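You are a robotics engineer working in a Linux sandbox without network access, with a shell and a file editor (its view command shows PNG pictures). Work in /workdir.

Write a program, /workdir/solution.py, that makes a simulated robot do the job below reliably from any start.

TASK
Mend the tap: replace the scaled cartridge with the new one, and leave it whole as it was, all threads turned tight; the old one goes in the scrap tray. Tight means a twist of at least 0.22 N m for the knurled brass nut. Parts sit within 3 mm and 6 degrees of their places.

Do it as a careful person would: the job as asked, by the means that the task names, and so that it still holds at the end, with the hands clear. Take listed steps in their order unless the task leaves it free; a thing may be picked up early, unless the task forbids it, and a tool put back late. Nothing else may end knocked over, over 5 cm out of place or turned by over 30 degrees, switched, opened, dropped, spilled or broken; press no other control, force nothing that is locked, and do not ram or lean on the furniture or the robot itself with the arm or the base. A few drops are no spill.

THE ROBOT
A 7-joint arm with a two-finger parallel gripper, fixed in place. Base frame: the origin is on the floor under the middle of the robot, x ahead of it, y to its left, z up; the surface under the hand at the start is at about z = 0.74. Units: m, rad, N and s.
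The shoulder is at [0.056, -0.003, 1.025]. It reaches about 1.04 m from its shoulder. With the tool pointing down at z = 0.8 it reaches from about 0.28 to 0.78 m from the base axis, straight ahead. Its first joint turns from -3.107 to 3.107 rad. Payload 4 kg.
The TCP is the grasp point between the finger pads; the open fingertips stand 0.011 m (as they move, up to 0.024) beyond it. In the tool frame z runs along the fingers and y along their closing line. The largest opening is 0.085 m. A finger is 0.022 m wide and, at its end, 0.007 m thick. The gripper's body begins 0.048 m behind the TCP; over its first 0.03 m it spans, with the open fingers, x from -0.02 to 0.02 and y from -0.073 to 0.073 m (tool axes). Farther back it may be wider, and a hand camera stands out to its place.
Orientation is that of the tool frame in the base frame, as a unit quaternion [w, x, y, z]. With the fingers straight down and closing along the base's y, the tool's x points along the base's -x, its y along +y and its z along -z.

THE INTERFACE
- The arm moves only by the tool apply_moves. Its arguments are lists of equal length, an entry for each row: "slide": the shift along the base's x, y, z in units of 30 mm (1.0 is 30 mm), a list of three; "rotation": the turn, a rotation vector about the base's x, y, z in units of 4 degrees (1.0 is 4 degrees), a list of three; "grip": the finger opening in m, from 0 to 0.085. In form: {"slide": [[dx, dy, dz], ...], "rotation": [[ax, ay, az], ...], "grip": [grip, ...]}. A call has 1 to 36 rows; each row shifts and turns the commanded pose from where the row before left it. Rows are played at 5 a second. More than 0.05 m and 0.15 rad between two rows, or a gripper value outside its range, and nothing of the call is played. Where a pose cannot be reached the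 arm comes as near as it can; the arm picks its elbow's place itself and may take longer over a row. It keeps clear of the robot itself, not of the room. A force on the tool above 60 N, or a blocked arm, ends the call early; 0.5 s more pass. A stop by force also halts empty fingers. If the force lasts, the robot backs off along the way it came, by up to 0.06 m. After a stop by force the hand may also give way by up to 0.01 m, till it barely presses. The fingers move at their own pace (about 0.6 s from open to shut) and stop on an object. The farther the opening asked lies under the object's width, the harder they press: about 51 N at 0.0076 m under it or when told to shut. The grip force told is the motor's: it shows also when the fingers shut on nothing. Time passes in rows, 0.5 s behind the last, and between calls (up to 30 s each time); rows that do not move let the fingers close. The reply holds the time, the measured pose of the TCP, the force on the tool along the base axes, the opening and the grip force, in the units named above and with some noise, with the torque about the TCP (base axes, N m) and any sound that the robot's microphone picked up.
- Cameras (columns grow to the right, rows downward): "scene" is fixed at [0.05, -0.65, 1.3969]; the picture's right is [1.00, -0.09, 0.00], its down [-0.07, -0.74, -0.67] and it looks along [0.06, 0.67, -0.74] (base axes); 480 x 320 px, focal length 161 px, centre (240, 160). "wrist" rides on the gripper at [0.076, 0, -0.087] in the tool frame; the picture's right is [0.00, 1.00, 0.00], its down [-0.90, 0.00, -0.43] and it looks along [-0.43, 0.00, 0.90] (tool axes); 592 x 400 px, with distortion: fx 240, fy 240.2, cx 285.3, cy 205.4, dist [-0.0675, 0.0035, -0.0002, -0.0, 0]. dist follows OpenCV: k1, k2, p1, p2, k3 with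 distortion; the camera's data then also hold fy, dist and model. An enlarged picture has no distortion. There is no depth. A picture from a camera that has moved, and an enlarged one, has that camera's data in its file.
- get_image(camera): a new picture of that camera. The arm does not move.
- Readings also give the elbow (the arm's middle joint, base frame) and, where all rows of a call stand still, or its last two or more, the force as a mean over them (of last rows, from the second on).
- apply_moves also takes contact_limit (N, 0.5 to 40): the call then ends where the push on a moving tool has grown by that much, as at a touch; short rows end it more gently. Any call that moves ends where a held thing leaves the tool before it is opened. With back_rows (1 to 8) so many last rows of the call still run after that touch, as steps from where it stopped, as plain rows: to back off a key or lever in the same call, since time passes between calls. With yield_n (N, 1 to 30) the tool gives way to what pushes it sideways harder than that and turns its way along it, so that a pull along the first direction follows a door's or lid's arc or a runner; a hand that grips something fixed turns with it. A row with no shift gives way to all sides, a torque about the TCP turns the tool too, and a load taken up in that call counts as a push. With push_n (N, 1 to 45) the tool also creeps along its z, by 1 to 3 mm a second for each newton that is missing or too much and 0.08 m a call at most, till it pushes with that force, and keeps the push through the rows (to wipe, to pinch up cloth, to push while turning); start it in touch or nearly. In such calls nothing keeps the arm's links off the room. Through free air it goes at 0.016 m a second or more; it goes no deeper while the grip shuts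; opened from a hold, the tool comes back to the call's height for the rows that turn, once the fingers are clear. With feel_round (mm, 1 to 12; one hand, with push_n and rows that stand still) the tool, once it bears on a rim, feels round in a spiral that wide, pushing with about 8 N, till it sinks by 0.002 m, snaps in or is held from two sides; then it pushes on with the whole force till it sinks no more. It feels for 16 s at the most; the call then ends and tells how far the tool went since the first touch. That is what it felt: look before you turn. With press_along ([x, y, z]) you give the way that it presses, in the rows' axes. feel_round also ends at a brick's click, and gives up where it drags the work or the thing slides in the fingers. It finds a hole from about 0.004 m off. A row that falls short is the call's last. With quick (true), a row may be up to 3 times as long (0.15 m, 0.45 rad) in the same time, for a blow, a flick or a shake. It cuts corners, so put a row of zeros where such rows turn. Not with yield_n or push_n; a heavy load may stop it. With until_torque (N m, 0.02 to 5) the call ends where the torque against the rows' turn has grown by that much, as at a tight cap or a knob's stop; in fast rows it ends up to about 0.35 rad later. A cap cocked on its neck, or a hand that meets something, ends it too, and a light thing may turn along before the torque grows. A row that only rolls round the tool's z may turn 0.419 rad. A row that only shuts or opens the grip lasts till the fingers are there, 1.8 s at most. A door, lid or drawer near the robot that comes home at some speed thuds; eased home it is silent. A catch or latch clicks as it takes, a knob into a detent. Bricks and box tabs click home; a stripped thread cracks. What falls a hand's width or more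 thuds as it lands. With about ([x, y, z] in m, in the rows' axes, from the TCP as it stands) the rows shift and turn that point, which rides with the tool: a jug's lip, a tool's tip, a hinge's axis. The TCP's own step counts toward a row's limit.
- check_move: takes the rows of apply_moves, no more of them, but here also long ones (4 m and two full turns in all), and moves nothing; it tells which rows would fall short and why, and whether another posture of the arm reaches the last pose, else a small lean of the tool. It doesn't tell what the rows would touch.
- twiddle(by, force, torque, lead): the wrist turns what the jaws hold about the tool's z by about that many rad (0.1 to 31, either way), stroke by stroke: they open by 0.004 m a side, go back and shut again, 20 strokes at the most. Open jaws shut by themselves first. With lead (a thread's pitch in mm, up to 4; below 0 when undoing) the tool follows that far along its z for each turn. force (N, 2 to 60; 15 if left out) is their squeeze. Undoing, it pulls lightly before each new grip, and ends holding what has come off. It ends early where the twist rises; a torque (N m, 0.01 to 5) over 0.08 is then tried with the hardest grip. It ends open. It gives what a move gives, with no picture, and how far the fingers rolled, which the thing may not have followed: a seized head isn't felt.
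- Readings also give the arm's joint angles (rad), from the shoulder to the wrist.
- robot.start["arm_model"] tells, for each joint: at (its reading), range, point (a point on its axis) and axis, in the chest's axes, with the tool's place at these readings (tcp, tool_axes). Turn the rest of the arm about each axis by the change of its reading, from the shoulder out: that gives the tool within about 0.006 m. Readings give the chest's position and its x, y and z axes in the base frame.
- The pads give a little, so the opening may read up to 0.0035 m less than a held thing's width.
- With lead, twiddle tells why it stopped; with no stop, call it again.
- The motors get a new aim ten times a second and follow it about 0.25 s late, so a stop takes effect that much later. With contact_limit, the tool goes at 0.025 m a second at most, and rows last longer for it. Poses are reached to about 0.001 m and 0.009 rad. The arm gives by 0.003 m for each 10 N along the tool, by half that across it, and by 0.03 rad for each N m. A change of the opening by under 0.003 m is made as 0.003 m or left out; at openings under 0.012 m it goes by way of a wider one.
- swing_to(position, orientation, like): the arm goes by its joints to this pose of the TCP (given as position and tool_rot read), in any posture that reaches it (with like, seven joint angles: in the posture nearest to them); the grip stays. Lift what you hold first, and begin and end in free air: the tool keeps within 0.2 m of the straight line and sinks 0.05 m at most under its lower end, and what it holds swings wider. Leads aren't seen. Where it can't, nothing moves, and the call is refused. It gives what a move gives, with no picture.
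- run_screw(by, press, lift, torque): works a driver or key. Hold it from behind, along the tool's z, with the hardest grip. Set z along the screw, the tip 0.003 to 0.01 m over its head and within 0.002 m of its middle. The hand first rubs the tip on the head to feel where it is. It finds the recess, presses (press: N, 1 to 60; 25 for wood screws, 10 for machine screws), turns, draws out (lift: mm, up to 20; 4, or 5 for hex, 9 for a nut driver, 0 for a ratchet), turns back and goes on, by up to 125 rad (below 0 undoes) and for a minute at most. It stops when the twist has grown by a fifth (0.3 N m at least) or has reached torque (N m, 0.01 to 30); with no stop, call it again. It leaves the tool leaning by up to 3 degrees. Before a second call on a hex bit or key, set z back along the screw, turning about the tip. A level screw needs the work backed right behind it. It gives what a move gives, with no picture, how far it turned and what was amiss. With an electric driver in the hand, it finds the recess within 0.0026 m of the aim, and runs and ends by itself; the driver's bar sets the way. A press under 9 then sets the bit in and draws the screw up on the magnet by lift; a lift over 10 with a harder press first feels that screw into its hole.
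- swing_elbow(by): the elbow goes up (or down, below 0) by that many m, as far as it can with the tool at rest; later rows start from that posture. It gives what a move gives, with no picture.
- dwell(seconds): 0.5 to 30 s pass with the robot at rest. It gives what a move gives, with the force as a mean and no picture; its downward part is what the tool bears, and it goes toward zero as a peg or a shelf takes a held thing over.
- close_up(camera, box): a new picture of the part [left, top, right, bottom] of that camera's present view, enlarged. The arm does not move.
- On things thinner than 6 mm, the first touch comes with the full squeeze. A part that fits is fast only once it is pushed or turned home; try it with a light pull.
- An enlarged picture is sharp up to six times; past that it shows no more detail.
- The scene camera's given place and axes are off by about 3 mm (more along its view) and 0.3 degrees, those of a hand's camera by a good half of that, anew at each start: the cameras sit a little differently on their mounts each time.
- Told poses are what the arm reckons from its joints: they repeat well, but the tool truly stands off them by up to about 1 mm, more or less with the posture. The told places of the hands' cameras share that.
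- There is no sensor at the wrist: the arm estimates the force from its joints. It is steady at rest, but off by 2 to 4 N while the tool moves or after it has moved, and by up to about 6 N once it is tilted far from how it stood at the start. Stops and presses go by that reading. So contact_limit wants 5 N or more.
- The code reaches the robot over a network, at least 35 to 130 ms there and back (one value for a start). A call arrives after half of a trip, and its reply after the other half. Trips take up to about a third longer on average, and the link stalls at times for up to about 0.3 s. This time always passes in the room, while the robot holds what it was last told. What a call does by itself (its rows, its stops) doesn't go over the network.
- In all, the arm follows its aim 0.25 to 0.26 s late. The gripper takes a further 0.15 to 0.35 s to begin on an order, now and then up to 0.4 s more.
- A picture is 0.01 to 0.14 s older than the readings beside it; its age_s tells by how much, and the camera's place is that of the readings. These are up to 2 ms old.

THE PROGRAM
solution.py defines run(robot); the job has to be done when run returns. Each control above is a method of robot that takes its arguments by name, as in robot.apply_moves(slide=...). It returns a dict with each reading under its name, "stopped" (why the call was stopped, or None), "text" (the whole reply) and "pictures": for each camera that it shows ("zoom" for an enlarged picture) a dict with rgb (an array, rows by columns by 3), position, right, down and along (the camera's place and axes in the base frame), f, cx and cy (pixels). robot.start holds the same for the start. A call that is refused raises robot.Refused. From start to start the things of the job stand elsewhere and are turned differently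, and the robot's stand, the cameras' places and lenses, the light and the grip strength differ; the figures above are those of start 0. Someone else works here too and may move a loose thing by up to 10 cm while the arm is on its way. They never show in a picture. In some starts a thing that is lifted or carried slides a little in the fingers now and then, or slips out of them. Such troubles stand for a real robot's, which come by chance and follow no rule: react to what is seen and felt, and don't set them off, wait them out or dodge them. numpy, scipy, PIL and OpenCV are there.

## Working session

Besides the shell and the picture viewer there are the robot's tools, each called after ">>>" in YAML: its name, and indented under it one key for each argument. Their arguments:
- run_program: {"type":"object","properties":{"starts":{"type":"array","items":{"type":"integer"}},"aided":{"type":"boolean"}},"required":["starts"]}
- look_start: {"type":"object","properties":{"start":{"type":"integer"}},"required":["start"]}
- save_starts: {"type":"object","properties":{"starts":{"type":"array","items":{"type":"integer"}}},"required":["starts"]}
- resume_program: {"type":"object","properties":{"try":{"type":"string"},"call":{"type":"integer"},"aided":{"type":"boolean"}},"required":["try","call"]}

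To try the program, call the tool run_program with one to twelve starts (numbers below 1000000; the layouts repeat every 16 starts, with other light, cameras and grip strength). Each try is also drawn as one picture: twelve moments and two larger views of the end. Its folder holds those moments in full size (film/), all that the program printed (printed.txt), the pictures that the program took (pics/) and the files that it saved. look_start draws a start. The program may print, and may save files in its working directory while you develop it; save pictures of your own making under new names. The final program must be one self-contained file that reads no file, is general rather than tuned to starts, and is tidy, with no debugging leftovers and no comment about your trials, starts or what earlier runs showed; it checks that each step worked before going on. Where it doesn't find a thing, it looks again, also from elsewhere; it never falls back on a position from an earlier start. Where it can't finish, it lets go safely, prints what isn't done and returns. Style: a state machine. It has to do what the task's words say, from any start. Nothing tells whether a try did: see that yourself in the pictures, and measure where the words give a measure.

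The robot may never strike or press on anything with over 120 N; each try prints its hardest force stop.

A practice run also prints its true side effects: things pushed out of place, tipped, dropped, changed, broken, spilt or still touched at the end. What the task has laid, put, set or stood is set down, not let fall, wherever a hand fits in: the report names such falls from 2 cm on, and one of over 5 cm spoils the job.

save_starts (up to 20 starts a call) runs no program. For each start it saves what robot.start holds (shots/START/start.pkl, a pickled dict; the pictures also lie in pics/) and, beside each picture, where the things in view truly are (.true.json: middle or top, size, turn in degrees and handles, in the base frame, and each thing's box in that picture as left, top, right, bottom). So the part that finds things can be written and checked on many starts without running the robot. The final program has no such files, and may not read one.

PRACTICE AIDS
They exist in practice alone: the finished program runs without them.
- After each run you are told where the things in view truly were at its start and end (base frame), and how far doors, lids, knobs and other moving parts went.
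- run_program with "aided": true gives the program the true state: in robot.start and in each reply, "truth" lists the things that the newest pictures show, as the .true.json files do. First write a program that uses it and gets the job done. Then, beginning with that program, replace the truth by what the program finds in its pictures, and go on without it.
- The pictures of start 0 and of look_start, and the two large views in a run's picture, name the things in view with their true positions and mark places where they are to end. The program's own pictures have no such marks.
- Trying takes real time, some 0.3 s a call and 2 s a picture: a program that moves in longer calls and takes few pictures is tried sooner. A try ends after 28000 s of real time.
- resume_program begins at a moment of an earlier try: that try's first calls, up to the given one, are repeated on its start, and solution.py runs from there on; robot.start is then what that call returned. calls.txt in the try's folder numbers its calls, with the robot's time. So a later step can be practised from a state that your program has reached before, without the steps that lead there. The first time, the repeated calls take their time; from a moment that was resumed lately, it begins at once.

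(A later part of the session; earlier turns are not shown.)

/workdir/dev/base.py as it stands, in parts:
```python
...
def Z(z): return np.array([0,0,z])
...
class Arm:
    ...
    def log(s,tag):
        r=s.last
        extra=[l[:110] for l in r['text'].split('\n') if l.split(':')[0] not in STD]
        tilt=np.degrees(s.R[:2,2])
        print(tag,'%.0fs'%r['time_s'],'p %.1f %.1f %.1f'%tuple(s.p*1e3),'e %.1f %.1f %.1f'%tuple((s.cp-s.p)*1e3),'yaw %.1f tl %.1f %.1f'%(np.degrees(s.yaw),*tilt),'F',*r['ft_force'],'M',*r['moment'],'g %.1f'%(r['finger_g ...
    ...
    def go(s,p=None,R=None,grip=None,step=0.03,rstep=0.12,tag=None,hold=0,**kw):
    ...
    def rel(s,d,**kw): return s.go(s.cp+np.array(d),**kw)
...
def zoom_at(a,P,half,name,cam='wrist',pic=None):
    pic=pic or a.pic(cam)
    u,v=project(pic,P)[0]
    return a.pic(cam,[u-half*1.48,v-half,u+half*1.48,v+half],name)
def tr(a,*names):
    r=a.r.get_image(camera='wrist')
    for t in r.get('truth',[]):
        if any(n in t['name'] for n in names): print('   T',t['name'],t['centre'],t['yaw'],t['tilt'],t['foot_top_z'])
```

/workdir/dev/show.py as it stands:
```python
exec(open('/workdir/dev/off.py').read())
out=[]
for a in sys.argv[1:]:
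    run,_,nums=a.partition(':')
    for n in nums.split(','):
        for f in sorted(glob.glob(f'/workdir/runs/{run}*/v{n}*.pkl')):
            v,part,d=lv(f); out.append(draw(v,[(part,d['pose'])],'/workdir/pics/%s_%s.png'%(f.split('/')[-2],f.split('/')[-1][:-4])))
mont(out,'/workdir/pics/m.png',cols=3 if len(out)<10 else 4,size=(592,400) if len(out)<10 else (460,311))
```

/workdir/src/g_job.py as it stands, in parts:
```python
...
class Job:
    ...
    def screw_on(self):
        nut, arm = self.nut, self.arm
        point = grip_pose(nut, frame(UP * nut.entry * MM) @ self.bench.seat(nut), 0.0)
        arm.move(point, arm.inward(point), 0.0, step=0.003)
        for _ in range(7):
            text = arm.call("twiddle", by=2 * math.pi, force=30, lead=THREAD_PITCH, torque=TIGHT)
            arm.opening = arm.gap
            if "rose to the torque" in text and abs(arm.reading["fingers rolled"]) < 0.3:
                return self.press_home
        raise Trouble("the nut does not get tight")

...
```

>>> run_program:
  starts: [0,1,2,3,4,5]
  aided: true

```text
start 0: the program ran to its end; ended at 1335 s after 329 calls; force stops 0; side effects: none; picture: runs/017_start0/film.png
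truly, at the start (base frame, m): new cartridge middle [0.323, -0.442, 0.779], turned 59.0 degrees; chrome dome middle [0.453, -0.452, 0.848], turned -135.0 degrees; tap lever middle [0.429, -0.429, 0.886], turned -135.0 degrees; scrap tray top [0.264, -0.582, 0.744], turned -135.0 degrees
truly, at the end (base frame, m): new cartridge middle [0.454, -0.454, 0.847], turned -135.0 degrees; red limit ring middle [0.452, -0.453, 0.863], turned -134.0 degrees; knurled brass nut middle [0.453, -0.452, 0.841], turned 42.0 degrees; chrome dome middle [0.453, -0.452, 0.848], turned -134.0 degrees; tap lever middle [0.43, -0.428, 0.886], turned -137.0 degrees; scaled cartridge middle [0.265, -0.586, 0.783], turned -160.0 degrees; scrap tray top [0.264, -0.582, 0.744], turned -135.0 degrees; scrap tray middle [0.264, -0.582, 0.755], turned -135.0 degrees
truly, parts that move: plumbing tool box lid turns from 0 (shut) to 105 (open) degrees: -0 at the start, -0 to -0 on the way, -0 at the end
(265.4 -587.9 779.7) y-70.1 t6.2 d 3.1 0.3 2.4 0.69 T(264 -585 778) y-70 t7
     #164 out of reach, approached as far as the arm can: row 1 Fz 0.2
pick new cartridge #166 973s
    v12_stand_new (324.5 -442.8 740.3) y149.6 t0.0 0.82 T(323 -442 740) y149 t0
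    v13_held_new (325.3 -443.3 760.3) y149.5 t0.4 d -0.3 -0.9 1.0 0.87 T(324 -442 761) y149 t0
fit new cartridge #176 988s
    v14_held_new (452.2 -454.0 853.1) y-45.1 t0.5 d 0.6 0.1 -1.5 0.79 T(453 -455 852) y-45 t0
press_home new cartridge #199 1021s
    proud -0.8
pick nut #211 1038s
    v15_stand_nut (544.0 -201.7 740.2) y0.0 t0.0 0.80 T(544 -201 740) y-12 t0
    v16_held_nut (543.8 -201.0 760.4) y-0.0 t0.1 d 0.2 -0.6 0.5 0.76 T(544 -201 761) y-12 t0
fit nut #221 1051s
    v17_held_nut (452.6 -452.0 898.7) y-26.1 t0.4 d 0.1 0.0 -0.0 0.74 T(453 -452 899) y-38 t1
screw_on nut #228 1067s
     #233 stopped: the twist at the wrist rose to the torque asked for Fz -0.8
press_home nut #233 1182s
    proud -0.3
pick limit ring #239 1192s
    v18_stand_limit (221.5 -411.1 740.1) y-0.0 t0.0 0.77 T(222 -411 740) y-244 t0
    v19_held_limit (222.1 -411.8 760.3) y0.0 t0.2 d -0.1 -0.6 0.2 0.83 T(222 -411 760) y-244 t0
fit limit ring #249 1204s
    v20_held_limit (451.3 -452.9 896.9) y19.4 t0.2 d 0.0 -0.0 0.0 0.77 T(451 -453 897) y-224 t0
press_home limit ring #256 1218s
    proud -0.5
pick dome #262 1226s
    v21_stand_dome (575.2 -314.9 739.8) y-0.0 t0.0 0.75 T(576 -314 740) y-207 t0
    v22_held_dome (574.2 -315.3 760.4) y-0.0 t0.1 d 0.2 -0.5 0.1 0.86 T(575 -315 761) y-207 t0
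fit dome #272 1240s
    v23_held_dome (451.4 -453.5 898.3) y-17.7 t0.1 d -0.0 -0.1 0.0 0.84 T(452 -453 898) y-225 t0
     #279 the tool went since the first touch: [-0.0003, 0.0018, -0.0176] Fz 2.0
     #279 stopped in row 3: it sank and bears again, or is held from two sides; the commanded pose is now the measured one Fz 2.0
press_home dome #281 1263s
     #293 heard: snap Fz 32.0
     #294 stopped in row 6: the held thing left the tool; the commanded pose is now the measured one Fz 2.9
    proud 0.1
pick lever #296 1285s
    v24_stand_lever (461.8 -281.9 740.0) y144.8 t0.0 0.63 T(435 -263 740) y-216 t0
    v25_held_lever (461.7 -282.3 760.3) y144.6 t0.5 d 0.2 -0.3 -0.6 0.59 T(435 -262 760) y-216 t0
fit lever #306 1299s
    v26_held_lever (452.3 -451.7 900.6) y135.8 t0.5 d -0.6 -0.3 0.4 0.72 T(429 -428 899) y-226 t1
press_home lever #313 1312s
     #325 heard: snap Fz 36.0
    proud 1.0
withdraw  #327 1331s
END 1335s 329 calls; steps left 0

start 1: the program ran to its end; ended at 1419 s after 139 calls; force stops 0; side effects: none; picture: runs/017_start1/film.png
truly, at the start (base frame, m): new cartridge middle [0.668, -0.373, 0.779], turned 155.0 degrees; chrome dome middle [0.559, -0.488, 0.848], turned -135.0 degrees; tap lever middle [0.535, -0.464, 0.886], turned -135.0 degrees; scrap tray top [0.37, -0.617, 0.744], turned -135.0 degrees
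truly, at the end (base frame, m): new cartridge middle [0.668, -0.373, 0.779], turned 155.0 degrees; red limit ring middle [0.392, -0.318, 0.745], turned -135.0 degrees; knurled brass nut middle [0.559, -0.488, 0.846], turned 22.0 degrees; chrome dome middle [0.375, -0.433, 0.759], turned -144.0 degrees; tap lever middle [0.525, -0.287, 0.757], turned -122.0 degrees; scaled cartridge middle [0.56, -0.489, 0.847], turned -135.0 degrees; scrap tray top [0.37, -0.617, 0.744], turned -135.0 degrees; leaflet middle [0.658, -0.722, 0.873], turned -146.0 degrees; scrap tray middle [0.37, -0.617, 0.755], turned -135.0 degrees
e #39 62s
     #48 heard: pop Fz -2.0
    v04_held_dome (556.1 -490.3 898.5) y135.4 t0.1 d 0.6 0.3 -0.9 0.71 T(557 -490 897) y-225 t0
park dome #50 80s
    v05_held_dome (377.2 -434.4 776.2) y126.2 t3.9 d 2.7 -0.2 0.6 0.75 T(377 -432 774) y-234 t1
grip_fitted limit ring #58 96s
     #60 out of reach, approached as far as the arm can: row 1 Fz -0.4
    v06_held_limit (557.9 -489.3 899.2) y135.3 t0.3 d 0.5 -0.4 -0.3 0.79 T(558 -488 898) y-225 t0
park limit ring #68 112s
    v07_held_limit (391.8 -319.2 775.3) y135.9 t0.3 d -0.0 0.0 -0.0 0.79 T(392 -318 774) y-224 t0
grip_fitted nut #76 127s
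     #83 stopped: it turns too hard, or the strokes slip, at about 1.11 N m Fz 1.3
     #84 stopped: it turns too hard, or the strokes slip, at about 1.09 N m Fz -0.4
unscrew: the nut does not come off
recover nut #84 361s
grip_fitted nut #87 365s
     #92 stopped: it turns too hard, or the strokes slip, at about 1.12 N m Fz 0.3
     #93 stopped: it turns too hard, or the strokes slip, at about 1.14 N m Fz 0.0
     #95 stopped: it turns too hard, or the strokes slip, at about 1.10 N m Fz -0.1
unscrew: the nut does not come off
recover nut #95 603s
grip_fitted nut #98 608s
unscrew: the nut does not come off
recover nut #106 853s
grip_fitted nut #109 857s
     #114 stopped: it turns too hard, or the strokes slip, at about 1.14 N m Fz -0.5
     #115 stopped: it turns too hard, or the strokes slip, at about 1.12 N m Fz -0.7
     #117 stopped: it turns too hard, or the strokes slip, at about 1.12 N m Fz -0.3
unscrew: the nut does not come off
recover nut #117 1017s
grip_fitted nut #120 1022s
     #125 stopped: it turns too hard, or the strokes slip, at about 1.11 N m Fz 0.3
     #128 stopped: it turns too hard, or the strokes slip, at about 1.11 N m Fz -0.3
unscrew: the nut does not come off
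recover nut #128 1245s
grip_fitted nut #131 1249s
     #135 stopped: it turns too hard, or the strokes slip, at about 1.08 N m Fz -0.5
     #136 stopped: it turns too hard, or the strokes slip, at about 1.13 N m Fz -0.3
     #137 stopped: it turns too hard, or the strokes slip, at about 1.13 N m Fz -0.7
     #138 stopped: it turns too hard, or the strokes slip, at about 1.12 N m Fz -0.5
     #139 stopped: it turns too hard, or the strokes slip, at about 1.12 N m Fz -0.2
unscrew: the nut does not come off
Not done: nut to the bench, old cartridge to the tray, new cartridge to the tap, nut to the tap, limit ring to the tap, dome to the tap, lever to the tap
END 1418s 139 calls; steps left 7

start 2: the program ran to its end; ended at 456 s after 307 calls; force stops 0; side effects: none; picture: runs/017_start2/film.png
truly, at the start (base frame, m): new cartridge middle [0.564, -0.567, 0.779], turned 133.0 degrees; chrome dome middle [0.453, -0.523, 0.848], turned -135.0 degrees; tap lever middle [0.429, -0.5, 0.886], turned -135.0 degrees; scrap tray top [0.264, -0.653, 0.744], turned -135.0 degrees
truly, at the end (base frame, m): new cartridge middle [0.564, -0.567, 0.779], turned 133.0 degrees; red limit ring middle [0.453, -0.523, 0.863], turned -135.0 degrees; knurled brass nut middle [0.453, -0.523, 0.841], turned -135.0 degrees; chrome dome middle [0.453, -0.523, 0.848], turned -135.0 degrees; tap lever middle [0.464, -0.338, 0.759], turned -31.0 degrees; scaled cartridge middle [0.454, -0.524, 0.847], turned -135.0 degrees; scrap tray top [0.264, -0.653, 0.744], turned -135.0 degrees; leaflet middle [0.644, -0.771, 0.873], turned -121.0 degrees; scrap tray middle [0.264, -0.653, 0.755], turned -135.0 degrees
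 740.0) y37.8 t0.0 0.17 T(464 -338 728) y-121 t116
    v70_stand_lever (303.7 322.7 740.0) y38.5 t0.0 0.14 T(464 -338 728) y-121 t116
    v71_stand_lever (254.1 349.6 740.0) y52.2 t0.0 0.14 T(464 -338 728) y-121 t116
    v72_stand_lever (571.9 -567.9 740.0) y125.2 t0.0 0.13 T(464 -338 728) y-121 t116
    v73_stand_lever (143.7 -485.3 740.0) y0.0 t0.0 0.00 T(464 -338 728) y-121 t116
    v74_stand_lever (88.9 -349.1 740.0) y-131.3 t0.0 0.19 T(464 -338 728) y-121 t116
pick: the lever is not to be seen
recover lever #251 370s
pick lever #253 372s
     #255 out of reach, approached as far as the arm can: row 1 Fz 0.1
    v75_stand_lever (479.0 -352.7 740.0) y43.0 t0.0 0.15 T(464 -338 728) y-121 t116
    v76_stand_lever (445.0 -354.4 740.0) y43.8 t0.0 0.29 T(464 -338 728) y-121 t116
    v77_stand_lever (479.1 -314.3 740.0) y-123.6 t0.0 0.14 T(464 -338 728) y-121 t116
    v78_stand_lever (565.3 -565.5 740.1) y123.5 t0.0 0.24 T(464 -338 728) y-121 t116
    v79_stand_lever (552.2 -160.0 740.0) y0.0 t0.0 0.00 T(464 -338 728) y-121 t116
    v80_stand_lever (511.6 -449.6 740.0) y-51.3 t0.0 0.22 T(464 -338 728) y-121 t116
    v81_stand_lever (548.6 -607.5 740.0) y62.6 t0.0 0.08 T(464 -338 728) y-121 t116
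    v82_stand_lever (355.8 -661.2 740.0) y134.0 t0.0 0.20 T(464 -338 728) y-121 t116
    v83_stand_lever (350.7 -10.3 740.0) y38.6 t0.0 0.24 T(464 -338 728) y-121 t116
    v84_stand_lever (448.8 18.8 740.0) y-131.7 t0.0 0.27 T(464 -338 728) y-121 t116
    v85_stand_lever (473.8 -583.5 740.0) y0.0 t0.0 0.00 T(464 -338 728) y-121 t116
    v86_stand_lever (526.8 -469.2 740.0) y139.2 t0.0 0.23 T(464 -338 728) y-121 t116
    v87_stand_lever (433.7 36.2 740.0) y37.7 t0.0 0.20 T(464 -338 728) y-121 t116
    v88_stand_lever (448.2 103.1 740.0) y36.9 t0.0 0.21 T(464 -338 728) y-121 t116
    v89_stand_lever (393.9 82.0 740.0) y-126.4 t0.0 0.26 T(464 -338 728) y-121 t116
    v90_stand_lever (331.3 230.3 740.0) y51.1 t0.0 0.14 T(464 -338 728) y-121 t116
    v91_stand_lever (369.9 224.4 740.0) y51.9 t0.0 0.14 T(464 -338 728) y-121 t116
    v92_stand_lever (350.9 276.6 740.0) y51.4 t0.0 0.16 T(464 -338 728) y-121 t116
    v93_stand_lever (556.3 -489.6 740.0) y133.3 t0.0 0.20 T(464 -338 728) y-121 t116
pick: the lever is not to be seen
Not done: lever to the bench, dome to the bench, limit ring to the bench, nut to the bench, old cartridge to the tray, new cartridge to the tap, nut to the tap, limit ring to the tap, dome to the tap, lever to the tap
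END 456s 307 calls; steps left 10

start 3: the program ran to its end; ended at 1098 s after 313 calls; force stops 0; side effects: none; picture: runs/017_start3/film.png
truly, at the start (base frame, m): new cartridge middle [0.554, -0.393, 0.779], turned -83.0 degrees; chrome dome middle [0.382, -0.452, 0.848], turned -135.0 degrees; tap lever middle [0.358, -0.429, 0.886], turned -135.0 degrees; scrap tray top [0.193, -0.582, 0.744], turned -135.0 degrees
truly, at the end (base frame, m): new cartridge middle [0.384, -0.454, 0.847], turned -135.0 degrees; red limit ring middle [0.383, -0.452, 0.863], turned -128.0 degrees; knurled brass nut middle [0.382, -0.452, 0.841], turned 38.0 degrees; chrome dome middle [0.382, -0.452, 0.848], turned -135.0 degrees; tap lever middle [0.358, -0.429, 0.886], turned -135.0 degrees; scaled cartridge middle [0.191, -0.587, 0.783], turned -165.0 degrees; scrap tray top [0.193, -0.582, 0.744], turned -135.0 degrees; scrap tray middle [0.193, -0.582, 0.755], turned -135.0 degrees
truly, parts that move: plumbing tool box lid turns from 0 (shut) to 105 (open) degrees: -0 at the start, -0 to -0 on the way, -0 at the end
#152 out of reach, approached as far as the arm can: row 1 Fz 0.3
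pick new cartridge #154 752s
    v12_stand_new (552.9 -393.8 740.4) y6.8 t0.0 0.76 T(554 -393 740) y7 t0
    v13_held_new (552.1 -393.4 761.1) y6.9 t0.9 d -0.0 -0.9 -0.3 0.89 T(554 -393 760) y7 t1
fit new cartridge #164 766s
    v14_held_new (381.8 -453.5 853.3) y-45.4 t0.4 d -0.2 0.0 0.6 0.81 T(382 -454 853) y-45 t1
press_home new cartridge #183 791s
    proud -0.8
pick nut #195 807s
    v15_stand_nut (488.6 -204.8 740.2) y0.0 t0.0 0.87 T(488 -204 740) y-13 t0
    v16_held_nut (490.1 -202.9 760.4) y0.0 t0.3 d 0.3 -0.8 0.0 0.76 T(489 -203 760) y-13 t0
fit nut #205 821s
    v17_held_nut (382.7 -453.8 900.0) y-29.1 t0.4 d 0.2 -0.0 -0.2 0.67 T(382 -452 899) y-43 t1
     #211 the tool went since the first touch: [0.0005, -0.0005, -0.0096] Fz 1.2
     #211 stopped in row 3: it sank and bears again, or is held from two sides; the commanded pose is now the measured one Fz 1.2
screw_on nut #213 839s
     #218 stopped: the twist at the wrist rose to the torque asked for Fz 0.4
press_home nut #218 953s
    proud -0.3
pick limit ring #224 962s
    v18_stand_limit (182.9 -410.4 740.1) y0.0 t0.0 0.89 T(183 -410 740) y-243 t0
    v19_held_limit (184.5 -411.3 760.8) y0.1 t0.3 d 0.0 -0.8 -0.2 0.82 T(184 -410 760) y-243 t0
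fit limit ring #234 975s
    v20_held_limit (382.4 -454.0 897.9) y18.6 t0.7 d -0.5 -0.0 0.6 0.78 T(382 -453 898) y-225 t0
press_home limit ring #241 988s
    proud -0.4
pick dome #247 996s
    v21_stand_dome (516.4 -299.1 739.8) y0.0 t0.0 0.94 T(516 -299 740) y-204 t0
    v22_held_dome (517.0 -299.2 759.9) y-0.0 t0.2 d 0.1 -0.8 -0.1 0.82 T(516 -299 760) y-204 t0
fit dome #257 1011s
    v23_held_dome (381.6 -453.7 900.0) y-21.2 t0.1 d -0.0 -0.1 0.1 0.84 T(381 -453 900) y-225 t0
press_home dome #264 1027s
     #275 heard: snap Fz 32.3
    proud 0.5
     #277 stopped in row 2: the held thing left the tool; the commanded pose is now the measured one Fz -0.6
pick lever #279 1048s
    v24_stand_lever (407.4 -283.8 740.1) y141.4 t0.0 0.72 T(381 -263 740) y-220 t0
    v25_held_lever (407.8 -287.1 762.6) y139.8 t3.1 d 2.1 0.2 -2.0 0.53 T(381 -263 760) y-220 t0
fit lever #289 1061s
    v26_held_lever (379.5 -451.1 900.3) y135.2 t5.3 d -3.4 -0.4 2.7 0.41 T(358 -428 900) y-225 t3
    v27_held_lever (379.5 -451.1 900.3) y135.2 t5.3 d -3.4 -0.4 2.7 0.41 T(358 -428 900) y-225 t3
press_home lever #297 1075s
     #309 heard: snap Fz 37.0
    proud 1.2
withdraw  #311 1094s
END 1098s 313 calls; steps left 0

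start 4: the program ran to its end; ended at 123 s after 83 calls; force stops 0; side effects: wt dome is still touched; picture: runs/017_start4/film.png
truly, at the start (base frame, m): new cartridge middle [0.331, -0.215, 0.779], turned 34.0 degrees; chrome dome middle [0.382, -0.453, 0.848], turned -135.0 degrees; tap lever middle [0.358, -0.429, 0.886], turned -135.0 degrees; scrap tray top [0.193, -0.582, 0.744], turned -135.0 degrees
truly, at the end (base frame, m): new cartridge middle [0.331, -0.215, 0.779], turned 34.0 degrees; red limit ring middle [0.382, -0.453, 0.863], turned -135.0 degrees; knurled brass nut middle [0.382, -0.453, 0.841], turned -135.0 degrees; chrome dome middle [0.137, -0.448, 0.844], turned -161.0 degrees; tap lever middle [0.479, -0.312, 0.757], turned -126.0 degrees; scaled cartridge middle [0.383, -0.454, 0.847], turned -135.0 degrees; scrap tray top [0.193, -0.582, 0.744], turned -135.0 degrees; scrap tray middle [0.193, -0.582, 0.755], turned -135.0 degrees; leaflet middle [0.496, -0.717, 0.873], turned -134.0 degrees
truly, parts that move: plumbing tool box lid turns from 0 (shut) to 105 (open) degrees: -0 at the start, -0 to -0 on the way, -0 at the end
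oulder); short by 0.014 m and 0.0 rad) Fz 0.2
park: the hand cannot get to where it has to go
recover dome #59 94s
park dome #61 96s
     #63 out of reach, approached as far as the arm can: row 5 (row 5: joint 4 at its end (1 is at the shoulder); short by 0.015 m and 0.0 rad) Fz 0.4
     #64 out of reach, approached as far as the arm can: row 2 (row 2: joint 4 at its end (1 is at the shoulder); short by 0.015 m and 0.0 rad) Fz -0.2
     #65 out of reach, approached as far as the arm can: row 1 (row 1: joint 4 at its end (1 is at the shoulder); short by 0.007 m and 0.0 rad) Fz -0.8
park: the hand cannot get to where it has to go
recover dome #65 101s
park dome #67 104s
     #69 out of reach, approached as far as the arm can: row 4 (row 4: joint 4 at its end (1 is at the shoulder); short by 0.008 m and 0.0 rad) Fz -0.6
     #70 out of reach, approached as far as the arm can: row 2 (row 2: joint 4 at its end (1 is at the shoulder); short by 0.014 m and 0.0 rad) Fz -0.1
     #71 out of reach, approached as far as the arm can: row 2 (row 2: joint 4 at its end (1 is at the shoulder); short by 0.014 m and 0.0 rad) Fz 0.3
park: the hand cannot get to where it has to go
recover dome #71 108s
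park dome #73 111s
     #75 out of reach, approached as far as the arm can: row 4 (row 4: joint 4 at its end (1 is at the shoulder); short by 0.008 m and 0.0 rad) Fz -0.4
     #76 out of reach, approached as far as the arm can: row 2 (row 2: joint 4 at its end (1 is at the shoulder); short by 0.014 m and 0.0 rad) Fz 0.4
     #77 out of reach, approached as far as the arm can: row 2 (row 2: joint 4 at its end (1 is at the shoulder); short by 0.014 m and 0.017 rad) Fz 0.2
park: the hand cannot get to where it has to go
recover dome #77 115s
park dome #79 118s
     #81 out of reach, approached as far as the arm can: row 4 (row 4: joint 4 at its end (1 is at the shoulder); short by 0.008 m and 0.0 rad) Fz 0.3
     #82 out of reach, approached as far as the arm can: row 2 (row 2: joint 4 at its end (1 is at the shoulder); short by 0.014 m and 0.0 rad) Fz 0.3
     #83 out of reach, approached as far as the arm can: row 2 (row 2: joint 4 at its end (1 is at the shoulder); short by 0.014 m and 0.017 rad) Fz -0.2
park: the hand cannot get to where it has to go
Not done: dome to the bench, limit ring to the bench, nut to the bench, old cartridge to the tray, new cartridge to the tap, nut to the tap, limit ring to the tap, dome to the tap, lever to the tap
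END 123s 83 calls; steps left 9

start 5: the program ran to its end; ended at 743 s after 312 calls; force stops 0; side effects: none; picture: runs/017_start5/film.png
truly, at the start (base frame, m): new cartridge middle [0.646, -0.32, 0.779], turned -77.0 degrees; chrome dome middle [0.453, -0.452, 0.848], turned -135.0 degrees; tap lever middle [0.429, -0.429, 0.886], turned -135.0 degrees; scrap tray top [0.264, -0.582, 0.744], turned -135.0 degrees
truly, at the end (base frame, m): new cartridge middle [0.454, -0.454, 0.847], turned -135.0 degrees; red limit ring middle [0.453, -0.453, 0.863], turned -135.0 degrees; knurled brass nut middle [0.453, -0.452, 0.841], turned 44.0 degrees; chrome dome middle [0.453, -0.452, 0.848], turned -132.0 degrees; tap lever middle [0.429, -0.429, 0.886], turned -135.0 degrees; scaled cartridge middle [0.264, -0.584, 0.783], turned -160.0 degrees; scrap tray top [0.264, -0.582, 0.744], turned -135.0 degrees; scrap tray middle [0.264, -0.582, 0.755], turned -135.0 degrees
truly, parts that move: plumbing tool box lid turns from 0 (shut) to 105 (open) degrees: -0 at the start, -0 to -0 on the way, -0 at the end
016, -0.0097] Fz 1.3
     #184 stopped in row 3: it sank and bears again, or is held from two sides; the commanded pose is now the measured one Fz 1.3
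screw_on nut #186 428s
     #191 stopped: the twist at the wrist rose to the torque asked for Fz 0.2
press_home nut #191 543s
    proud -0.1
pick limit ring #197 552s
    v18_stand_limit (544.1 -268.2 740.1) y0.0 t0.0 0.77 T(543 -267 740) y-205 t0
    v19_held_limit (544.4 -267.7 760.6) y0.1 t0.6 d -1.6 -0.4 0.3 0.81 T(544 -267 761) y-205 t0
fit limit ring #207 565s
    v20_held_limit (454.5 -454.4 897.7) y-20.1 t0.4 d 0.0 -0.0 0.0 0.72 T(454 -454 898) y-225 t1
press_home limit ring #214 578s
    proud -0.4
pick dome #220 586s
    v21_stand_dome (255.1 -409.4 739.9) y0.0 t0.0 0.52 T(255 -409 740) y-240 t0
    v22_held_dome (256.7 -407.9 759.9) y0.0 t0.8 d -1.7 -0.5 -0.5 0.80 T(256 -408 760) y-240 t0
fit dome #230 602s
    v23_held_dome (455.8 -453.5 896.6) y15.5 t1.4 d -0.5 0.1 2.2 0.72 T(455 -453 898) y-225 t1
     #236 the tool went since the first touch: [-0.0017, 0.0017, -0.0113] Fz 0.3
     #236 stopped in row 3: it sank and bears again, or is held from two sides; the commanded pose is now the measured one Fz 0.3
fit: the dome does not go on
recover dome #236 622s
park dome #238 625s
    v24_held_dome (543.8 -299.1 777.0) y32.9 t9.2 d -1.1 -0.0 -2.6 0.90 T(546 -301 773) y-205 t9
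pick dome #245 635s
    v25_stand_dome (544.5 -300.1 739.9) y-0.0 t0.0 0.50 T(544 -299 740) y-205 t0
    v26_held_dome (544.2 -300.8 759.9) y-0.1 t0.6 d -1.4 -0.3 -0.2 0.82 T(544 -300 760) y-205 t0
fit dome #256 651s
    v27_held_dome (454.8 -456.0 899.1) y-17.1 t0.3 d 0.0 -0.1 0.0 0.74 T(454 -455 899) y-222 t1
     #262 the tool went since the first touch: [-0.0006, 0.0032, -0.0178] Fz 1.5
     #262 stopped in row 3: it sank and bears again, or is held from two sides; the commanded pose is now the measured one Fz 1.5
press_home dome #264 673s
     #274 heard: snap Fz 24.4
     #275 stopped in row 5: the held thing left the tool; the commanded pose is now the measured one Fz 0.5
    proud 0.1
pick lever #277 691s
    v28_stand_lever (464.3 -283.5 740.0) y143.2 t0.0 0.63 T(438 -263 740) y-216 t0
    v29_held_lever (464.9 -283.2 759.2) y143.5 t2.5 d -1.7 -0.3 0.7 0.66 T(437 -263 760) y-216 t0
fit lever #287 705s
    v30_held_lever (453.9 -453.4 899.4) y134.9 t0.2 d 0.2 -0.0 -0.4 0.77 T(430 -430 899) y-225 t2
press_home lever #294 717s
     #308 heard: snap Fz 42.2
    proud 1.0
withdraw  #310 739s
END 743s 312 calls; steps left 0
```

```bash
cd /workdir; for s in 0 1 3 5; do echo "== $s"; grep -n "tap (" runs/017_start$s/printed.txt | cut -c1-140; grep twiddle runs/017_start$s/log.txt | head -18 | sed -e "s/{'by': \(-*\)6[^}]*}/\1/" -e 's/d 0.0 0.0 0.0//' -e 's/it turns too hard, or the strokes slip, at about/HARD/' -e 's/fingers rolled//' | cut -c1-150; done; sed -n 1,22p runs/017_start2/printed.txt
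```

```text
== 0
4:    tap (452.3 -452.8 740.0) y135.0 t0.0 mount [-2.4  3.5 -1.3] [-0.06  0.06  0.17] tray (271.1 -580.1 744.0) y45.0 t0.0
80 twiddle -  p 452.4 -452.3 856.5 F -0.8 -1.5 -1.4 M 0.18 -0.02 -0.05 g 72.8 j3 -0.51 : -6.283 strokes: 3
81 twiddle -  p 451.9 -452.4 858.1 F 1.0 -1.4 0.5 M 0.12 0.17 -0.16 g 72.8 j3 -0.54 : -6.283 strokes: 3
82 twiddle -  p 452.2 -452.5 859.7 F 0.3 -1.0 0.1 M 0.07 0.01 -0.23 g 72.8 j3 -0.55 : -6.283 strokes: 3
83 twiddle -  p 452.0 -452.4 861.3 F 0.6 -0.3 -1.5 M 0.07 0.17 -0.07 g 71.5 j3 0.09 : -3.508 strokes: 5 stopped: HARD 1.15 N m
84 twiddle -  p 452.0 -452.0 862.6 F 0.3 -1.8 -1.7 M 0.23 0.1 -0.05 g 71.9 j3 0.25 : -3.229 strokes: 6 stopped: HARD 1.16 N m
91 twiddle -  p 452.2 -451.6 856.6 F -0.9 -0.6 1.2 M 0.06 -0.16 -0.02 g 71.9 j3 0.26 : -3.56 strokes: 6 stopped: HARD 1.23 N m
92 twiddle -  p 451.7 -451.4 856.6 F 0.0 -1.2 0.1 M 0.12 -0.02 -0.1 g 72.8 j3 0.20 : -0.279 strokes: 2 stopped: HARD 1.24 N m
93 twiddle -  p 452.3 -452.5 857.5 F -2.3 -0.1 0.8 M -0.18 -0.17 0.0 g 71.9 j3 0.25 : -3.56 strokes: 6 stopped: HARD 1.17 N m
94 twiddle -  p 452.1 -451.9 858.0 F 1.3 -2.5 1.6 M 0.28 0.23 -0.27 g 72.8 j3 0.24 : -3.787 strokes: 6 stopped: HARD 1.19 N m
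95 twiddle -  p 452.0 -452.0 858.0 F -0.7 -1.3 1.4 M 0.13 -0.12 -0.05 g 71.9 j3 0.18 : -0.279 strokes: 2 stopped: HARD 1.16 N m
102 twiddle -  p 452.5 -452.6 858.2 F -0.1 0.4 -0.4 M -0.24 0.06 0.0 g 71.9 j3 0.24 : -3.56 strokes: 6 stopped: HARD 1.18 N m
103 twiddle -  p 452.4 -452.2 858.9 F 0.8 0.3 -1.2 M -0.09 0.29 -0.13 g 72.8 j3 0.23 : -3.805 strokes: 6 stopped: HARD 1.16 N m
104 twiddle -  p 452.1 -452.1 858.8 F -0.5 -0.2 0.4 M -0.02 0.12 -0.27 g 71.9 j3 0.17 : -0.279 strokes: 2 stopped: HARD 1.14 N m
105 twiddle -  p 451.4 -452.5 858.8 F 0.6 0.1 1.4 M -0.14 0.14 -0.18 g 72.8 j3 0.08 : -0.384 strokes: 2 stopped: HARD 1.19 N m
106 twiddle -  p 452.4 -452.3 859.4 F 0.8 -1.0 0.7 M 0.15 0.13 -0.3 g 71.9 j3 0.26 : -3.316 strokes: 6 stopped: HARD 1.15 N m
113 twiddle -  p 452.9 -453.1 854.6 F 0.2 0.1 0.0 M -0.16 -0.12 -0.03 g 71.9 j3 0.17 : -0.122 strokes: 2 stopped: HARD 1.39 N m
114 twiddle -  p 452.8 -452.9 854.4 F -0.1 1.1 1.2 M -0.24 0.02 -0.09 g 72.8 j3 0.07 : -0.384 strokes: 2 stopped: HARD 1.18 N m
115 twiddle -  p 451.0 -451.6 854.8 F -0.6 -1.2 -1.1 M 0.22 -0.27 -0.14 g 71.9 j3 0.08 : -6.283 strokes: 5
== 1
4:    tap (558.4 -488.7 740.0) y135.3 t0.0 mount [1.  0.9 1.1] [-0.    0.14 -0.47] tray (378.9 -616.0 744.0) y45.0 t0.0
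80 twiddle -  p 558.2 -488.2 857.4 F -0.3 -0.3 -1.2 M 0.19 0.06 -0.11 g 73.3 j3 0.21 : -6.283 strokes: 4
81 twiddle -  p 558.4 -487.8 859.4 F -1.5 0.0 0.5 M 0.04 -0.17 0.05 g 73.3 j3 0.15 : -6.283 strokes: 4
82 twiddle -  p 558.7 -487.8 861.6 F -1.4 0.2 -0.9 M 0.08 -0.17 -0.08 g 73.3 j3 0.15 : -6.283 strokes: 4
83 twiddle -  p 558.7 -488.0 862.4 F -1.4 -0.1 1.3 M 0.1 -0.1 -0.06 g 73.0 j3 0.14 : -3.089 strokes: 5 stopped: HARD 1.11 N m
84 twiddle -  p 558.8 -487.7 864.9 F -1.2 0.3 -0.4 M -0.03 -0.14 -0.1 g 73.0 j3 0.23 : -3.84 strokes: 7 stopped: HARD 1.09 N m
91 twiddle -  p 558.4 -488.2 858.1 F -1.3 -0.1 0.3 M 0.03 -0.1 -0.1 g 73.0 j3 0.12 : -6.283 strokes: 5
92 twiddle -  p 558.6 -488.5 858.5 F -1.2 -0.3 0.3 M 0.07 -0.18 -0.15 g 71.8 j3 0.21 : -3.229 strokes: 6 stopped: HARD 1.12 N m
93 twiddle -  p 558.6 -488.2 858.9 F -0.2 -0.9 0.0 M 0.25 0.15 -0.02 g 73.0 j3 0.28 : -1.571 strokes: 4 stopped: HARD 1.14 N m
94 twiddle -  p 558.9 -487.6 860.6 F -0.5 -0.8 0.5 M 0.2 -0.03 0.0 g 73.0 j3 0.27 : -6.283 strokes: 5
95 twiddle -  p 558.5 -488.4 861.5 F 0.5 -0.9 -0.1 M 0.18 0.05 -0.06 g 71.8 j3 0.20 : -4.381 strokes: 6 stopped: HARD 1.10 N m
102 twiddle -  p 558.5 -488.5 858.5 F -1.7 -0.8 -0.1 M 0.14 -0.08 -0.24 g 73.0 j3 0.27 : -6.283 strokes: 6
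103 twiddle -  p 558.7 -488.7 859.9 F -0.9 -0.4 -0.5 M 0.25 -0.23 -0.06 g 73.0 j3 -0.14 : -6.283 strokes: 4
104 twiddle -  p 558.1 -489.1 861.1 F -1.3 -0.5 -0.7 M 0.17 -0.12 -0.11 g 73.0 j3 -0.14 : -6.283 strokes: 4
105 twiddle -  p 558.4 -488.7 862.2 F -2.1 -0.6 -0.6 M 0.13 -0.16 -0.09 g 71.8 j3 -0.12 : -6.283 strokes: 4
106 twiddle -  p 558.4 -488.6 863.2 F -0.4 -1.6 -2.1 M 0.2 0.04 -0.02 g 71.8 j3 -0.11 : -6.283 strokes: 4
113 twiddle -  p 558.6 -488.2 857.5 F -1.6 -0.4 -0.1 M 0.12 -0.2 -0.14 g 72.6 j3 0.09 : -6.283 strokes: 5
114 twiddle -  p 558.6 -488.3 858.0 F -0.7 -1.0 -0.5 M 0.3 0.02 -0.16 g 71.8 j3 0.15 : -0.698 strokes: 3 stopped: HARD 1.14 N m
115 twiddle -  p 558.4 -488.5 857.9 F -0.4 -0.4 -0.7 M 0.14 0.07 -0.07 g 73.0 j3 0.10 : -0.384 strokes: 2 stopped: HARD 1.12 N m
== 3
4:    tap (381.9 -453.1 740.0) y135.0 t0.0 mount [-0.9 -2.5  2.8] [-0.14  0.22  0.33] tray (200.9 -579.9 744.0) y45.0 t0.0
78 twiddle -  p 382.6 -452.9 856.9 F -0.1 -0.7 0.4 M 0.05 -0.07 -0.16 g 71.6 j3 -0.66 : -6.283 strokes: 3
79 twiddle -  p 382.0 -452.2 859.8 F 0.3 0.2 0.5 M -0.04 0.02 -0.05 g 71.6 j3 -0.62 : -6.283 strokes: 3
80 twiddle -  p 382.0 -452.6 861.8 F 0.6 -1.0 -0.2 M -0.01 0.07 -0.04 g 71.6 j3 -0.60 : -6.283 strokes: 3
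81 twiddle -  p 382.1 -452.8 862.7 F -0.2 0.0 0.6 M -0.01 -0.04 -0.03 g 72.0 j3 0.20 : -3.787 strokes: 5 stopped: HARD 1.11 N m
82 twiddle -  p 382.0 -452.7 862.7 F 0.8 0.0 0.0 M -0.07 -0.09 -0.03 g 72.0 j3 0.13 : -0.279 strokes: 2 stopped: HARD 1.06 N m
89 twiddle -  p 381.5 -452.1 857.7 F -0.1 -0.5 -0.2 M 0.01 -0.05 -0.03 g 73.1 j3 0.23 : -6.283 strokes: 6
90 twiddle -  p 380.7 -451.9 857.9 F -0.5 -0.3 -0.4 M -0.03 -0.11 -0.02 g 73.1 j3 0.14 : -0.349 strokes: 2 stopped: HARD 1.10 N m
91 twiddle -  p 380.9 -452.4 858.0 F -0.1 -0.9 0.5 M 0.12 0.1 0.04 g 72.7 j3 0.05 : -0.384 strokes: 2 stopped: HARD 1.10 N m
92 twiddle -  p 382.7 -453.5 859.8 F -1.0 -1.0 0.6 M 0.11 -0.11 -0.12 g 72.4 j3 0.18 : -4.782 strokes: 7
93 twiddle -  p 382.0 -452.8 860.8 F 0.2 -1.0 1.2 M 0.15 0.08 -0.04 g 71.6 j3 0.21 : -3.63 strokes: 6 stopped: HARD 1.09 N m
100 twiddle -  p 382.1 -452.9 856.0 F -0.5 0.5 1.1 M -0.03 -0.09 -0.04 g 72.0 j3 0.16 : -0.279 strokes: 2 stopped: HARD 1.25 N m
101 twiddle -  p 380.5 -452.1 856.7 F 0.2 -1.8 0.2 M 0.23 -0.05 -0.14 g 72.7 j3 0.15 : -1.1 strokes: 3 stopped: HARD 1.15 N m
102 twiddle -  p 381.1 -451.9 856.7 F -0.2 0.3 -0.1 M -0.2 -0.22 0.05 g 72.7 j3 0.06 : -0.384 strokes: 2 stopped: HARD 1.10 N m
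103 twiddle -  p 381.7 -452.5 858.5 F -0.2 -1.4 0.2 M 0.11 -0.04 -0.05 g 72.4 j3 0.07 : -6.283 strokes: 5
104 twiddle -  p 381.7 -452.6 858.6 F -0.5 -0.2 0.8 M 0.04 -0.05 -0.16 g 72.0 j3 0.05 : -0.105 strokes: 2 stopped: HARD 1.10 N m
111 twiddle -  p 380.1 -449.6 860.9 F 0.0 -1.4 0.0 M 0.21 -0.02 -0.17 g 47.9 j3 -0.62 : -5.428 strokes: 5 stopped: it has come off its thread and is s
215 twiddle   p 382.2 -453.0 859.9 F -1.0 1.1 1.2 M -0.25 -0.3 0.02 g 71.6 j3 0.84 : 6.283 strokes: 3
216 twiddle   p 382.2 -453.2 858.9 F 0.2 -0.2 0.0 M -0.01 0.06 0.04 g 71.6 j3 0.89 : 6.283 strokes: 3
== 5
4:    tap (453.2 -453.1 740.0) y134.8 t0.0 mount [-0.8 -0.8 -1.7] [-0.1  -0.15  0.1 ] tray (273.0 -579.0 744.0) y45.0 t0.0
80 twiddle -  p 452.6 -452.3 858.0 F -1.3 1.2 -0.5 M -0.1 -0.14 0.1 g 72.7 j3 -0.70 : -6.283 strokes: 3
81 twiddle -  p 453.0 -452.3 859.0 F -0.4 -0.5 0.1 M -0.04 -0.14 0.14 g 72.7 j3 -0.62 : -6.283 strokes: 3
82 twiddle -  p 452.7 -452.3 860.5 F 0.2 -0.1 0.9 M 0.15 -0.01 0.19 g 72.7 j3 -0.59 : -6.283 strokes: 3
83 twiddle -  p 452.4 -452.6 866.4 F -0.5 0.0 -0.7 M -0.05 -0.06 0.2 g 48.5 j3 -0.56 : -6.283 strokes: 3 stopped: it has come off its thread and is st
188 twiddle   p 452.6 -452.6 859.8 F 0.2 0.1 0.0 M 0.0 0.01 0.21 g 71.5 j3 0.86 : 6.283 strokes: 3
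189 twiddle   p 453.3 -452.6 858.5 F -0.2 -0.3 1.4 M 0.1 -0.08 0.19 g 71.2 j3 0.85 : 6.283 strokes: 3
190 twiddle   p 453.0 -452.8 857.4 F -1.5 -0.5 0.6 M -0.03 -0.18 0.09 g 71.2 j3 0.85 : 6.283 strokes: 3
191 twiddle   p 453.3 -453.1 858.0 F -0.9 0.3 0.2 M -0.04 -0.09 0.05 g 71.2 j3 0.17 : 0.017 strokes: 2 stopped: the twist at the wrist rose to the tor
survey lever #0 0s
measure_tap lever #4 6s
    v01_stand_new (566.3 -565.6 740.4) y-136.9 t0.0 0.83 T(564 -567 740) y223 t0
    tap (453.3 -522.5 740.0) y135.2 t0.0 mount [-1.3  0.3 -0. ] [-0.07  0.24 -0.12] tray (272.0 -650.0 744.0) y45.0 t0.0
grip_fitted lever #22 32s
     #35 heard: pop Fz 0.3
    v02_held_lever (454.3 -521.3 893.4) y135.9 t3.6 d -3.8 -0.1 3.9 0.62 T(430 -499 897) y-225 t1
park lever #37 52s
     #40 heard: thud Fz 1.7
     #40 stopped in row 1: the held thing left the tool; the commanded pose is now the measured one Fz 1.7
park: the part has slipped out of the fingers
recover lever #40 56s
pick lever #43 59s
     #45 out of reach, approached as far as the arm can: row 1 Fz 0.7
    v03_stand_lever (478.4 -353.1 740.0) y43.1 t0.0 0.14 T(464 -338 728) y-121 t116
    v04_stand_lever (441.4 -358.6 740.0) y43.9 t0.0 0.33 T(464 -338 728) y-121 t116
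    v05_stand_lever (475.5 -317.8 740.0) y-121.9 t0.0 0.14 T(464 -338 728) y-121 t116
    v06_stand_lever (566.2 -566.7 740.0) y122.9 t0.0 0.26 T(464 -338 728) y-121 t116
    v07_stand_lever (554.0 -159.0 740.0) y0.0 t0.0 0.00 T(464 -338 728) y-121 t116
    v08_stand_lever (517.1 -456.2 740.0) y-51.4 t0.0 0.17 T(464 -338 728) y-121 t116
    v09_stand_lever (562.1 -604.3 740.0) y109.0 t0.0 0.08 T(464 -338 728) y-121 t116
    v10_stand_lever (355.5 -667.9 740.0) y131.9 t0.0 0.12 T(464 -338 728) y-121 t116
```

```bash
cd /workdir; cat > dev/e3.py <<'E'
def run(robot):
    a=Arm(robot); a.grip=0.073
    a.log('start'); tr(a,'nut'); zoom_at(a,a.p-Z(0.015),50,'jam')
    a.go(grip=0.0,hold=2,tag='grip'); tr(a,'nut')
    for i in range(6):
        a.rel([0,0,0.002],hold=1,tag='up')
    tr(a,'nut')
E
cat dev/base.py dev/e3.py > solution.py
```

```text
(no output)
```

>>> resume_program:
  try: "017_start1"
  call: 83
  aided: true

```text
start 1: the program ran to its end; ended at 310 s after 12 calls; force stops 0; side effects: wt nut is still touched; picture: runs/018_start1/film.png
truly, at the start (base frame, m): new cartridge middle [0.668, -0.373, 0.779], turned 155.0 degrees; chrome dome middle [0.559, -0.488, 0.848], turned -135.0 degrees; tap lever middle [0.535, -0.464, 0.886], turned -135.0 degrees; scrap tray top [0.37, -0.617, 0.744], turned -135.0 degrees
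truly, at the end (base frame, m): new cartridge middle [0.668, -0.373, 0.779], turned 155.0 degrees; red limit ring middle [0.392, -0.318, 0.745], turned -135.0 degrees; knurled brass nut middle [0.559, -0.488, 0.858], turned 24.0 degrees; chrome dome middle [0.375, -0.433, 0.759], turned -144.0 degrees; tap lever middle [0.525, -0.287, 0.757], turned -122.0 degrees; scaled cartridge middle [0.56, -0.489, 0.847], turned -135.0 degrees; scrap tray top [0.37, -0.617, 0.744], turned -135.0 degrees; leaflet middle [0.658, -0.722, 0.873], turned -146.0 degrees; scrap tray middle [0.37, -0.617, 0.755], turned -135.0 degrees
start 302s p 558.7 -488.3 862.3 e 0.0 0.0 0.0 yaw 133.5 tl -0.5 -0.8 F -1.4 -0.1 1.3 M 0.1 -0.1 -0.06 g 73.0 0.0 fingers rolled: -3.089 strokes: 5 stopped: it turns too hard, or the strokes slip, at about 1.11 N m
   T knurled brass nut [0.559, -0.488, 0.846] 24.0 0 [0.837, 0.855]
grip 304s p 558.7 -488.3 862.4 e 0.0 0.0 -0.1 yaw 133.5 tl -0.5 -0.8 F -1.3 -0.1 1.3 M 0.13 -0.1 -0.09 g 48.6 45.5
   T knurled brass nut [0.559, -0.488, 0.846] 24.0 0 [0.837, 0.855]
up 305s p 558.7 -488.3 862.5 e 0.0 0.0 1.8 yaw 133.5 tl -0.3 -0.7 F -1.2 -0.3 -0.8 M 0.14 -0.09 -0.08 g 48.6 45.9
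up 306s p 558.9 -488.5 866.3 e -0.2 0.2 0.0 yaw 133.5 tl -0.5 -0.8 F -1.4 -0.3 -0.4 M 0.12 -0.11 -0.17 g 48.6 45.7
up 307s p 558.9 -488.6 868.2 e -0.2 0.3 0.1 yaw 133.5 tl -0.5 -0.8 F -1.0 -0.1 -0.2 M 0.08 -0.09 -0.19 g 48.6 45.9
up 308s p 559.0 -488.6 870.2 e -0.3 0.3 0.1 yaw 133.5 tl -0.5 -0.8 F -0.5 0.1 -1.0 M 0.11 -0.05 -0.2 g 48.6 46.0
up 309s p 559.0 -488.6 872.2 e -0.3 0.3 0.1 yaw 133.5 tl -0.5 -0.8 F -0.9 0.2 -0.9 M 0.07 -0.09 -0.17 g 48.6 45.6
up 310s p 559.1 -488.7 874.3 e -0.4 0.4 0.0 yaw 133.5 tl -0.5 -0.8 F -0.6 0.5 -1.3 M -0.01 0.0 -0.19 g 48.6 45.8
   T knurled brass nut [0.559, -0.488, 0.858] 24.0 0 [0.848, 0.867]
```

```bash
cd /workdir; awk '$1>=30 && $1<=41' runs/017_start2/log.txt | cut -c1-170; sed -n 36,42p runs/017_start2/calls.txt; awk '$1>=231 && $1<=237' runs/017_start5/log.txt | cut -c1-190; grep -h "held_old" runs/017_start[035]/printed.txt; python3 dev/show.py 017_start2:03,04 017_start5:21,23 017_start3:26 017_start0:11
```

```text
30 apply_moves  d 0.0 0.0 0.0 p 446.8 -517.6 895.6 F -0.1 0.7 1.7 M -0.21 0.19 -0.14 g 46.8 j3 -1.10
31 apply_moves  d 0.0 0.0 4.0 p 446.8 -517.6 895.7 F 1.4 -0.4 -4.2 M -0.27 0.17 -0.15 g 46.8 j3 -1.10
32 apply_moves  d 0.0 0.0 4.0 p 446.9 -517.6 895.7 F 2.7 -1.5 -9.9 M -0.29 0.2 -0.12 g 46.8 j3 -1.10
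33 apply_moves  d 0.0 0.0 4.0 p 446.9 -517.7 895.8 F 4.2 -2.6 -15.8 M -0.29 0.24 -0.12 g 46.8 j3 -1.10
34 apply_moves  d 0.0 0.0 4.0 p 446.9 -517.7 895.8 F 5.7 -3.8 -21.6 M -0.29 0.3 -0.09 g 46.8 j3 -1.10
35 apply_moves  d 0.0 0.0 4.0 p 447.8 -516.0 915.1 F 0.7 1.8 0.3 M -0.08 0.06 -0.07 g 46.8 j3 -1.12 heard: pop
36 apply_moves  d 0.5 0.6 8.7 p 447.8 -516.3 924.2 F -0.5 2.7 1.1 M -0.09 0.04 0.03 g 46.8 j3 -1.13
38 apply_moves  d 0.0 -0.3 5.0 p 447.9 -516.2 928.7 F -0.8 2.0 0.6 M -0.05 -0.15 0.1 g 46.8 j3 -1.14
39 apply_moves  d 24.2 154.3 0.0 p 472.0 -362.3 929.5 F 2.6 0.9 -1.5 M -0.12 -0.12 -0.04 g 46.8 j3 -1.25
40 apply_moves  d 0.0 0.0 -123.6 p 472.5 -363.0 918.5 F 0.0 2.3 1.7 M -0.01 -0.07 0.13 g 35.2 j3 -1.24 heard: thud stopped in row 1: the held thing left the tool; the com
41 apply_moves  d 0.0 0.0 0.0 p 472.6 -363.0 918.5 F 0.0 2.3 1.9 M 0.0 -0.05 0.13 g 0.0 j3 -1.24
36 52.2 s apply_moves
37 52.3 s close_up
38 53.2 s apply_moves
39 55.0 s apply_moves
40 55.7 s apply_moves
41 56.5 s apply_moves
42 58.1 s apply_moves
231 apply_moves  d 0.8 -0.2 140.1 p 258.6 -410.0 924.2 F -0.7 0.1 -1.2 M -0.1 -0.06 0.13 g 54.0 j3 0.27
232 apply_moves  d 197.9 -45.7 0.0 p 456.6 -455.0 923.4 F -0.2 -0.6 -0.3 M 0.11 -0.14 0.25 g 54.0 j3 0.19
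234 apply_moves  d 0.8 -0.8 -6.2 p 457.3 -456.1 918.5 F -0.7 0.0 0.9 M -0.01 0.09 0.2 g 54.0 j3 0.19
235 apply_moves {'contact_limit': 6} d 0.0 0.0 -71.0 p 457.1 -456.0 871.7 F -0.4 -0.4 0.7 M 0.04 -0.12 0.02 g 54.0 j3 0.18 stopped in row 27: the force on the tool changed by as much as was 
236 apply_moves {'push_n': 10, 'feel_round': 3, 'press_along': [0, 0, -1]} d 0.0 0.0 0.0 p 455.5 -454.6 860.3 F -1.3 -0.7 0.3 M 0.03 -0.1 -0.04 g 53.5 j3 0.19 the tool went since the first t
237 apply_moves  d 0.0 0.0 0.0 p 455.5 -454.6 860.3 F -1.1 -0.7 0.1 M 0.0 -0.14 -0.06 g 53.5 j3 0.19
    v10_held_old (449.4 -450.5 851.9) y-45.6 t7.1 d -3.9 -1.4 -2.1 0.79 T(454 -455 853) y-45 t0
    v11_held_old (265.4 -587.9 779.7) y-70.1 t6.2 d 3.1 0.3 2.4 0.69 T(264 -585 778) y-70 t7
    v10_held_old (382.1 -451.9 853.5) y-46.0 t1.1 d 0.6 -1.6 -0.1 0.47 T(382 -454 853) y-45 t0
    v11_held_old (192.5 -578.9 781.6) y-77.2 t4.9 d -0.7 -0.6 -3.7 0.58 T(191 -583 779) y-76 t1
    v10_held_old (450.6 -450.5 854.3) y-45.9 t4.9 d -1.9 -1.1 -3.7 0.77 T(452 -454 853) y-45 t1
    v11_held_old (265.6 -585.5 779.1) y-70.6 t4.6 d 1.6 0.3 2.0 0.72 T(264 -584 776) y-70 t5
```

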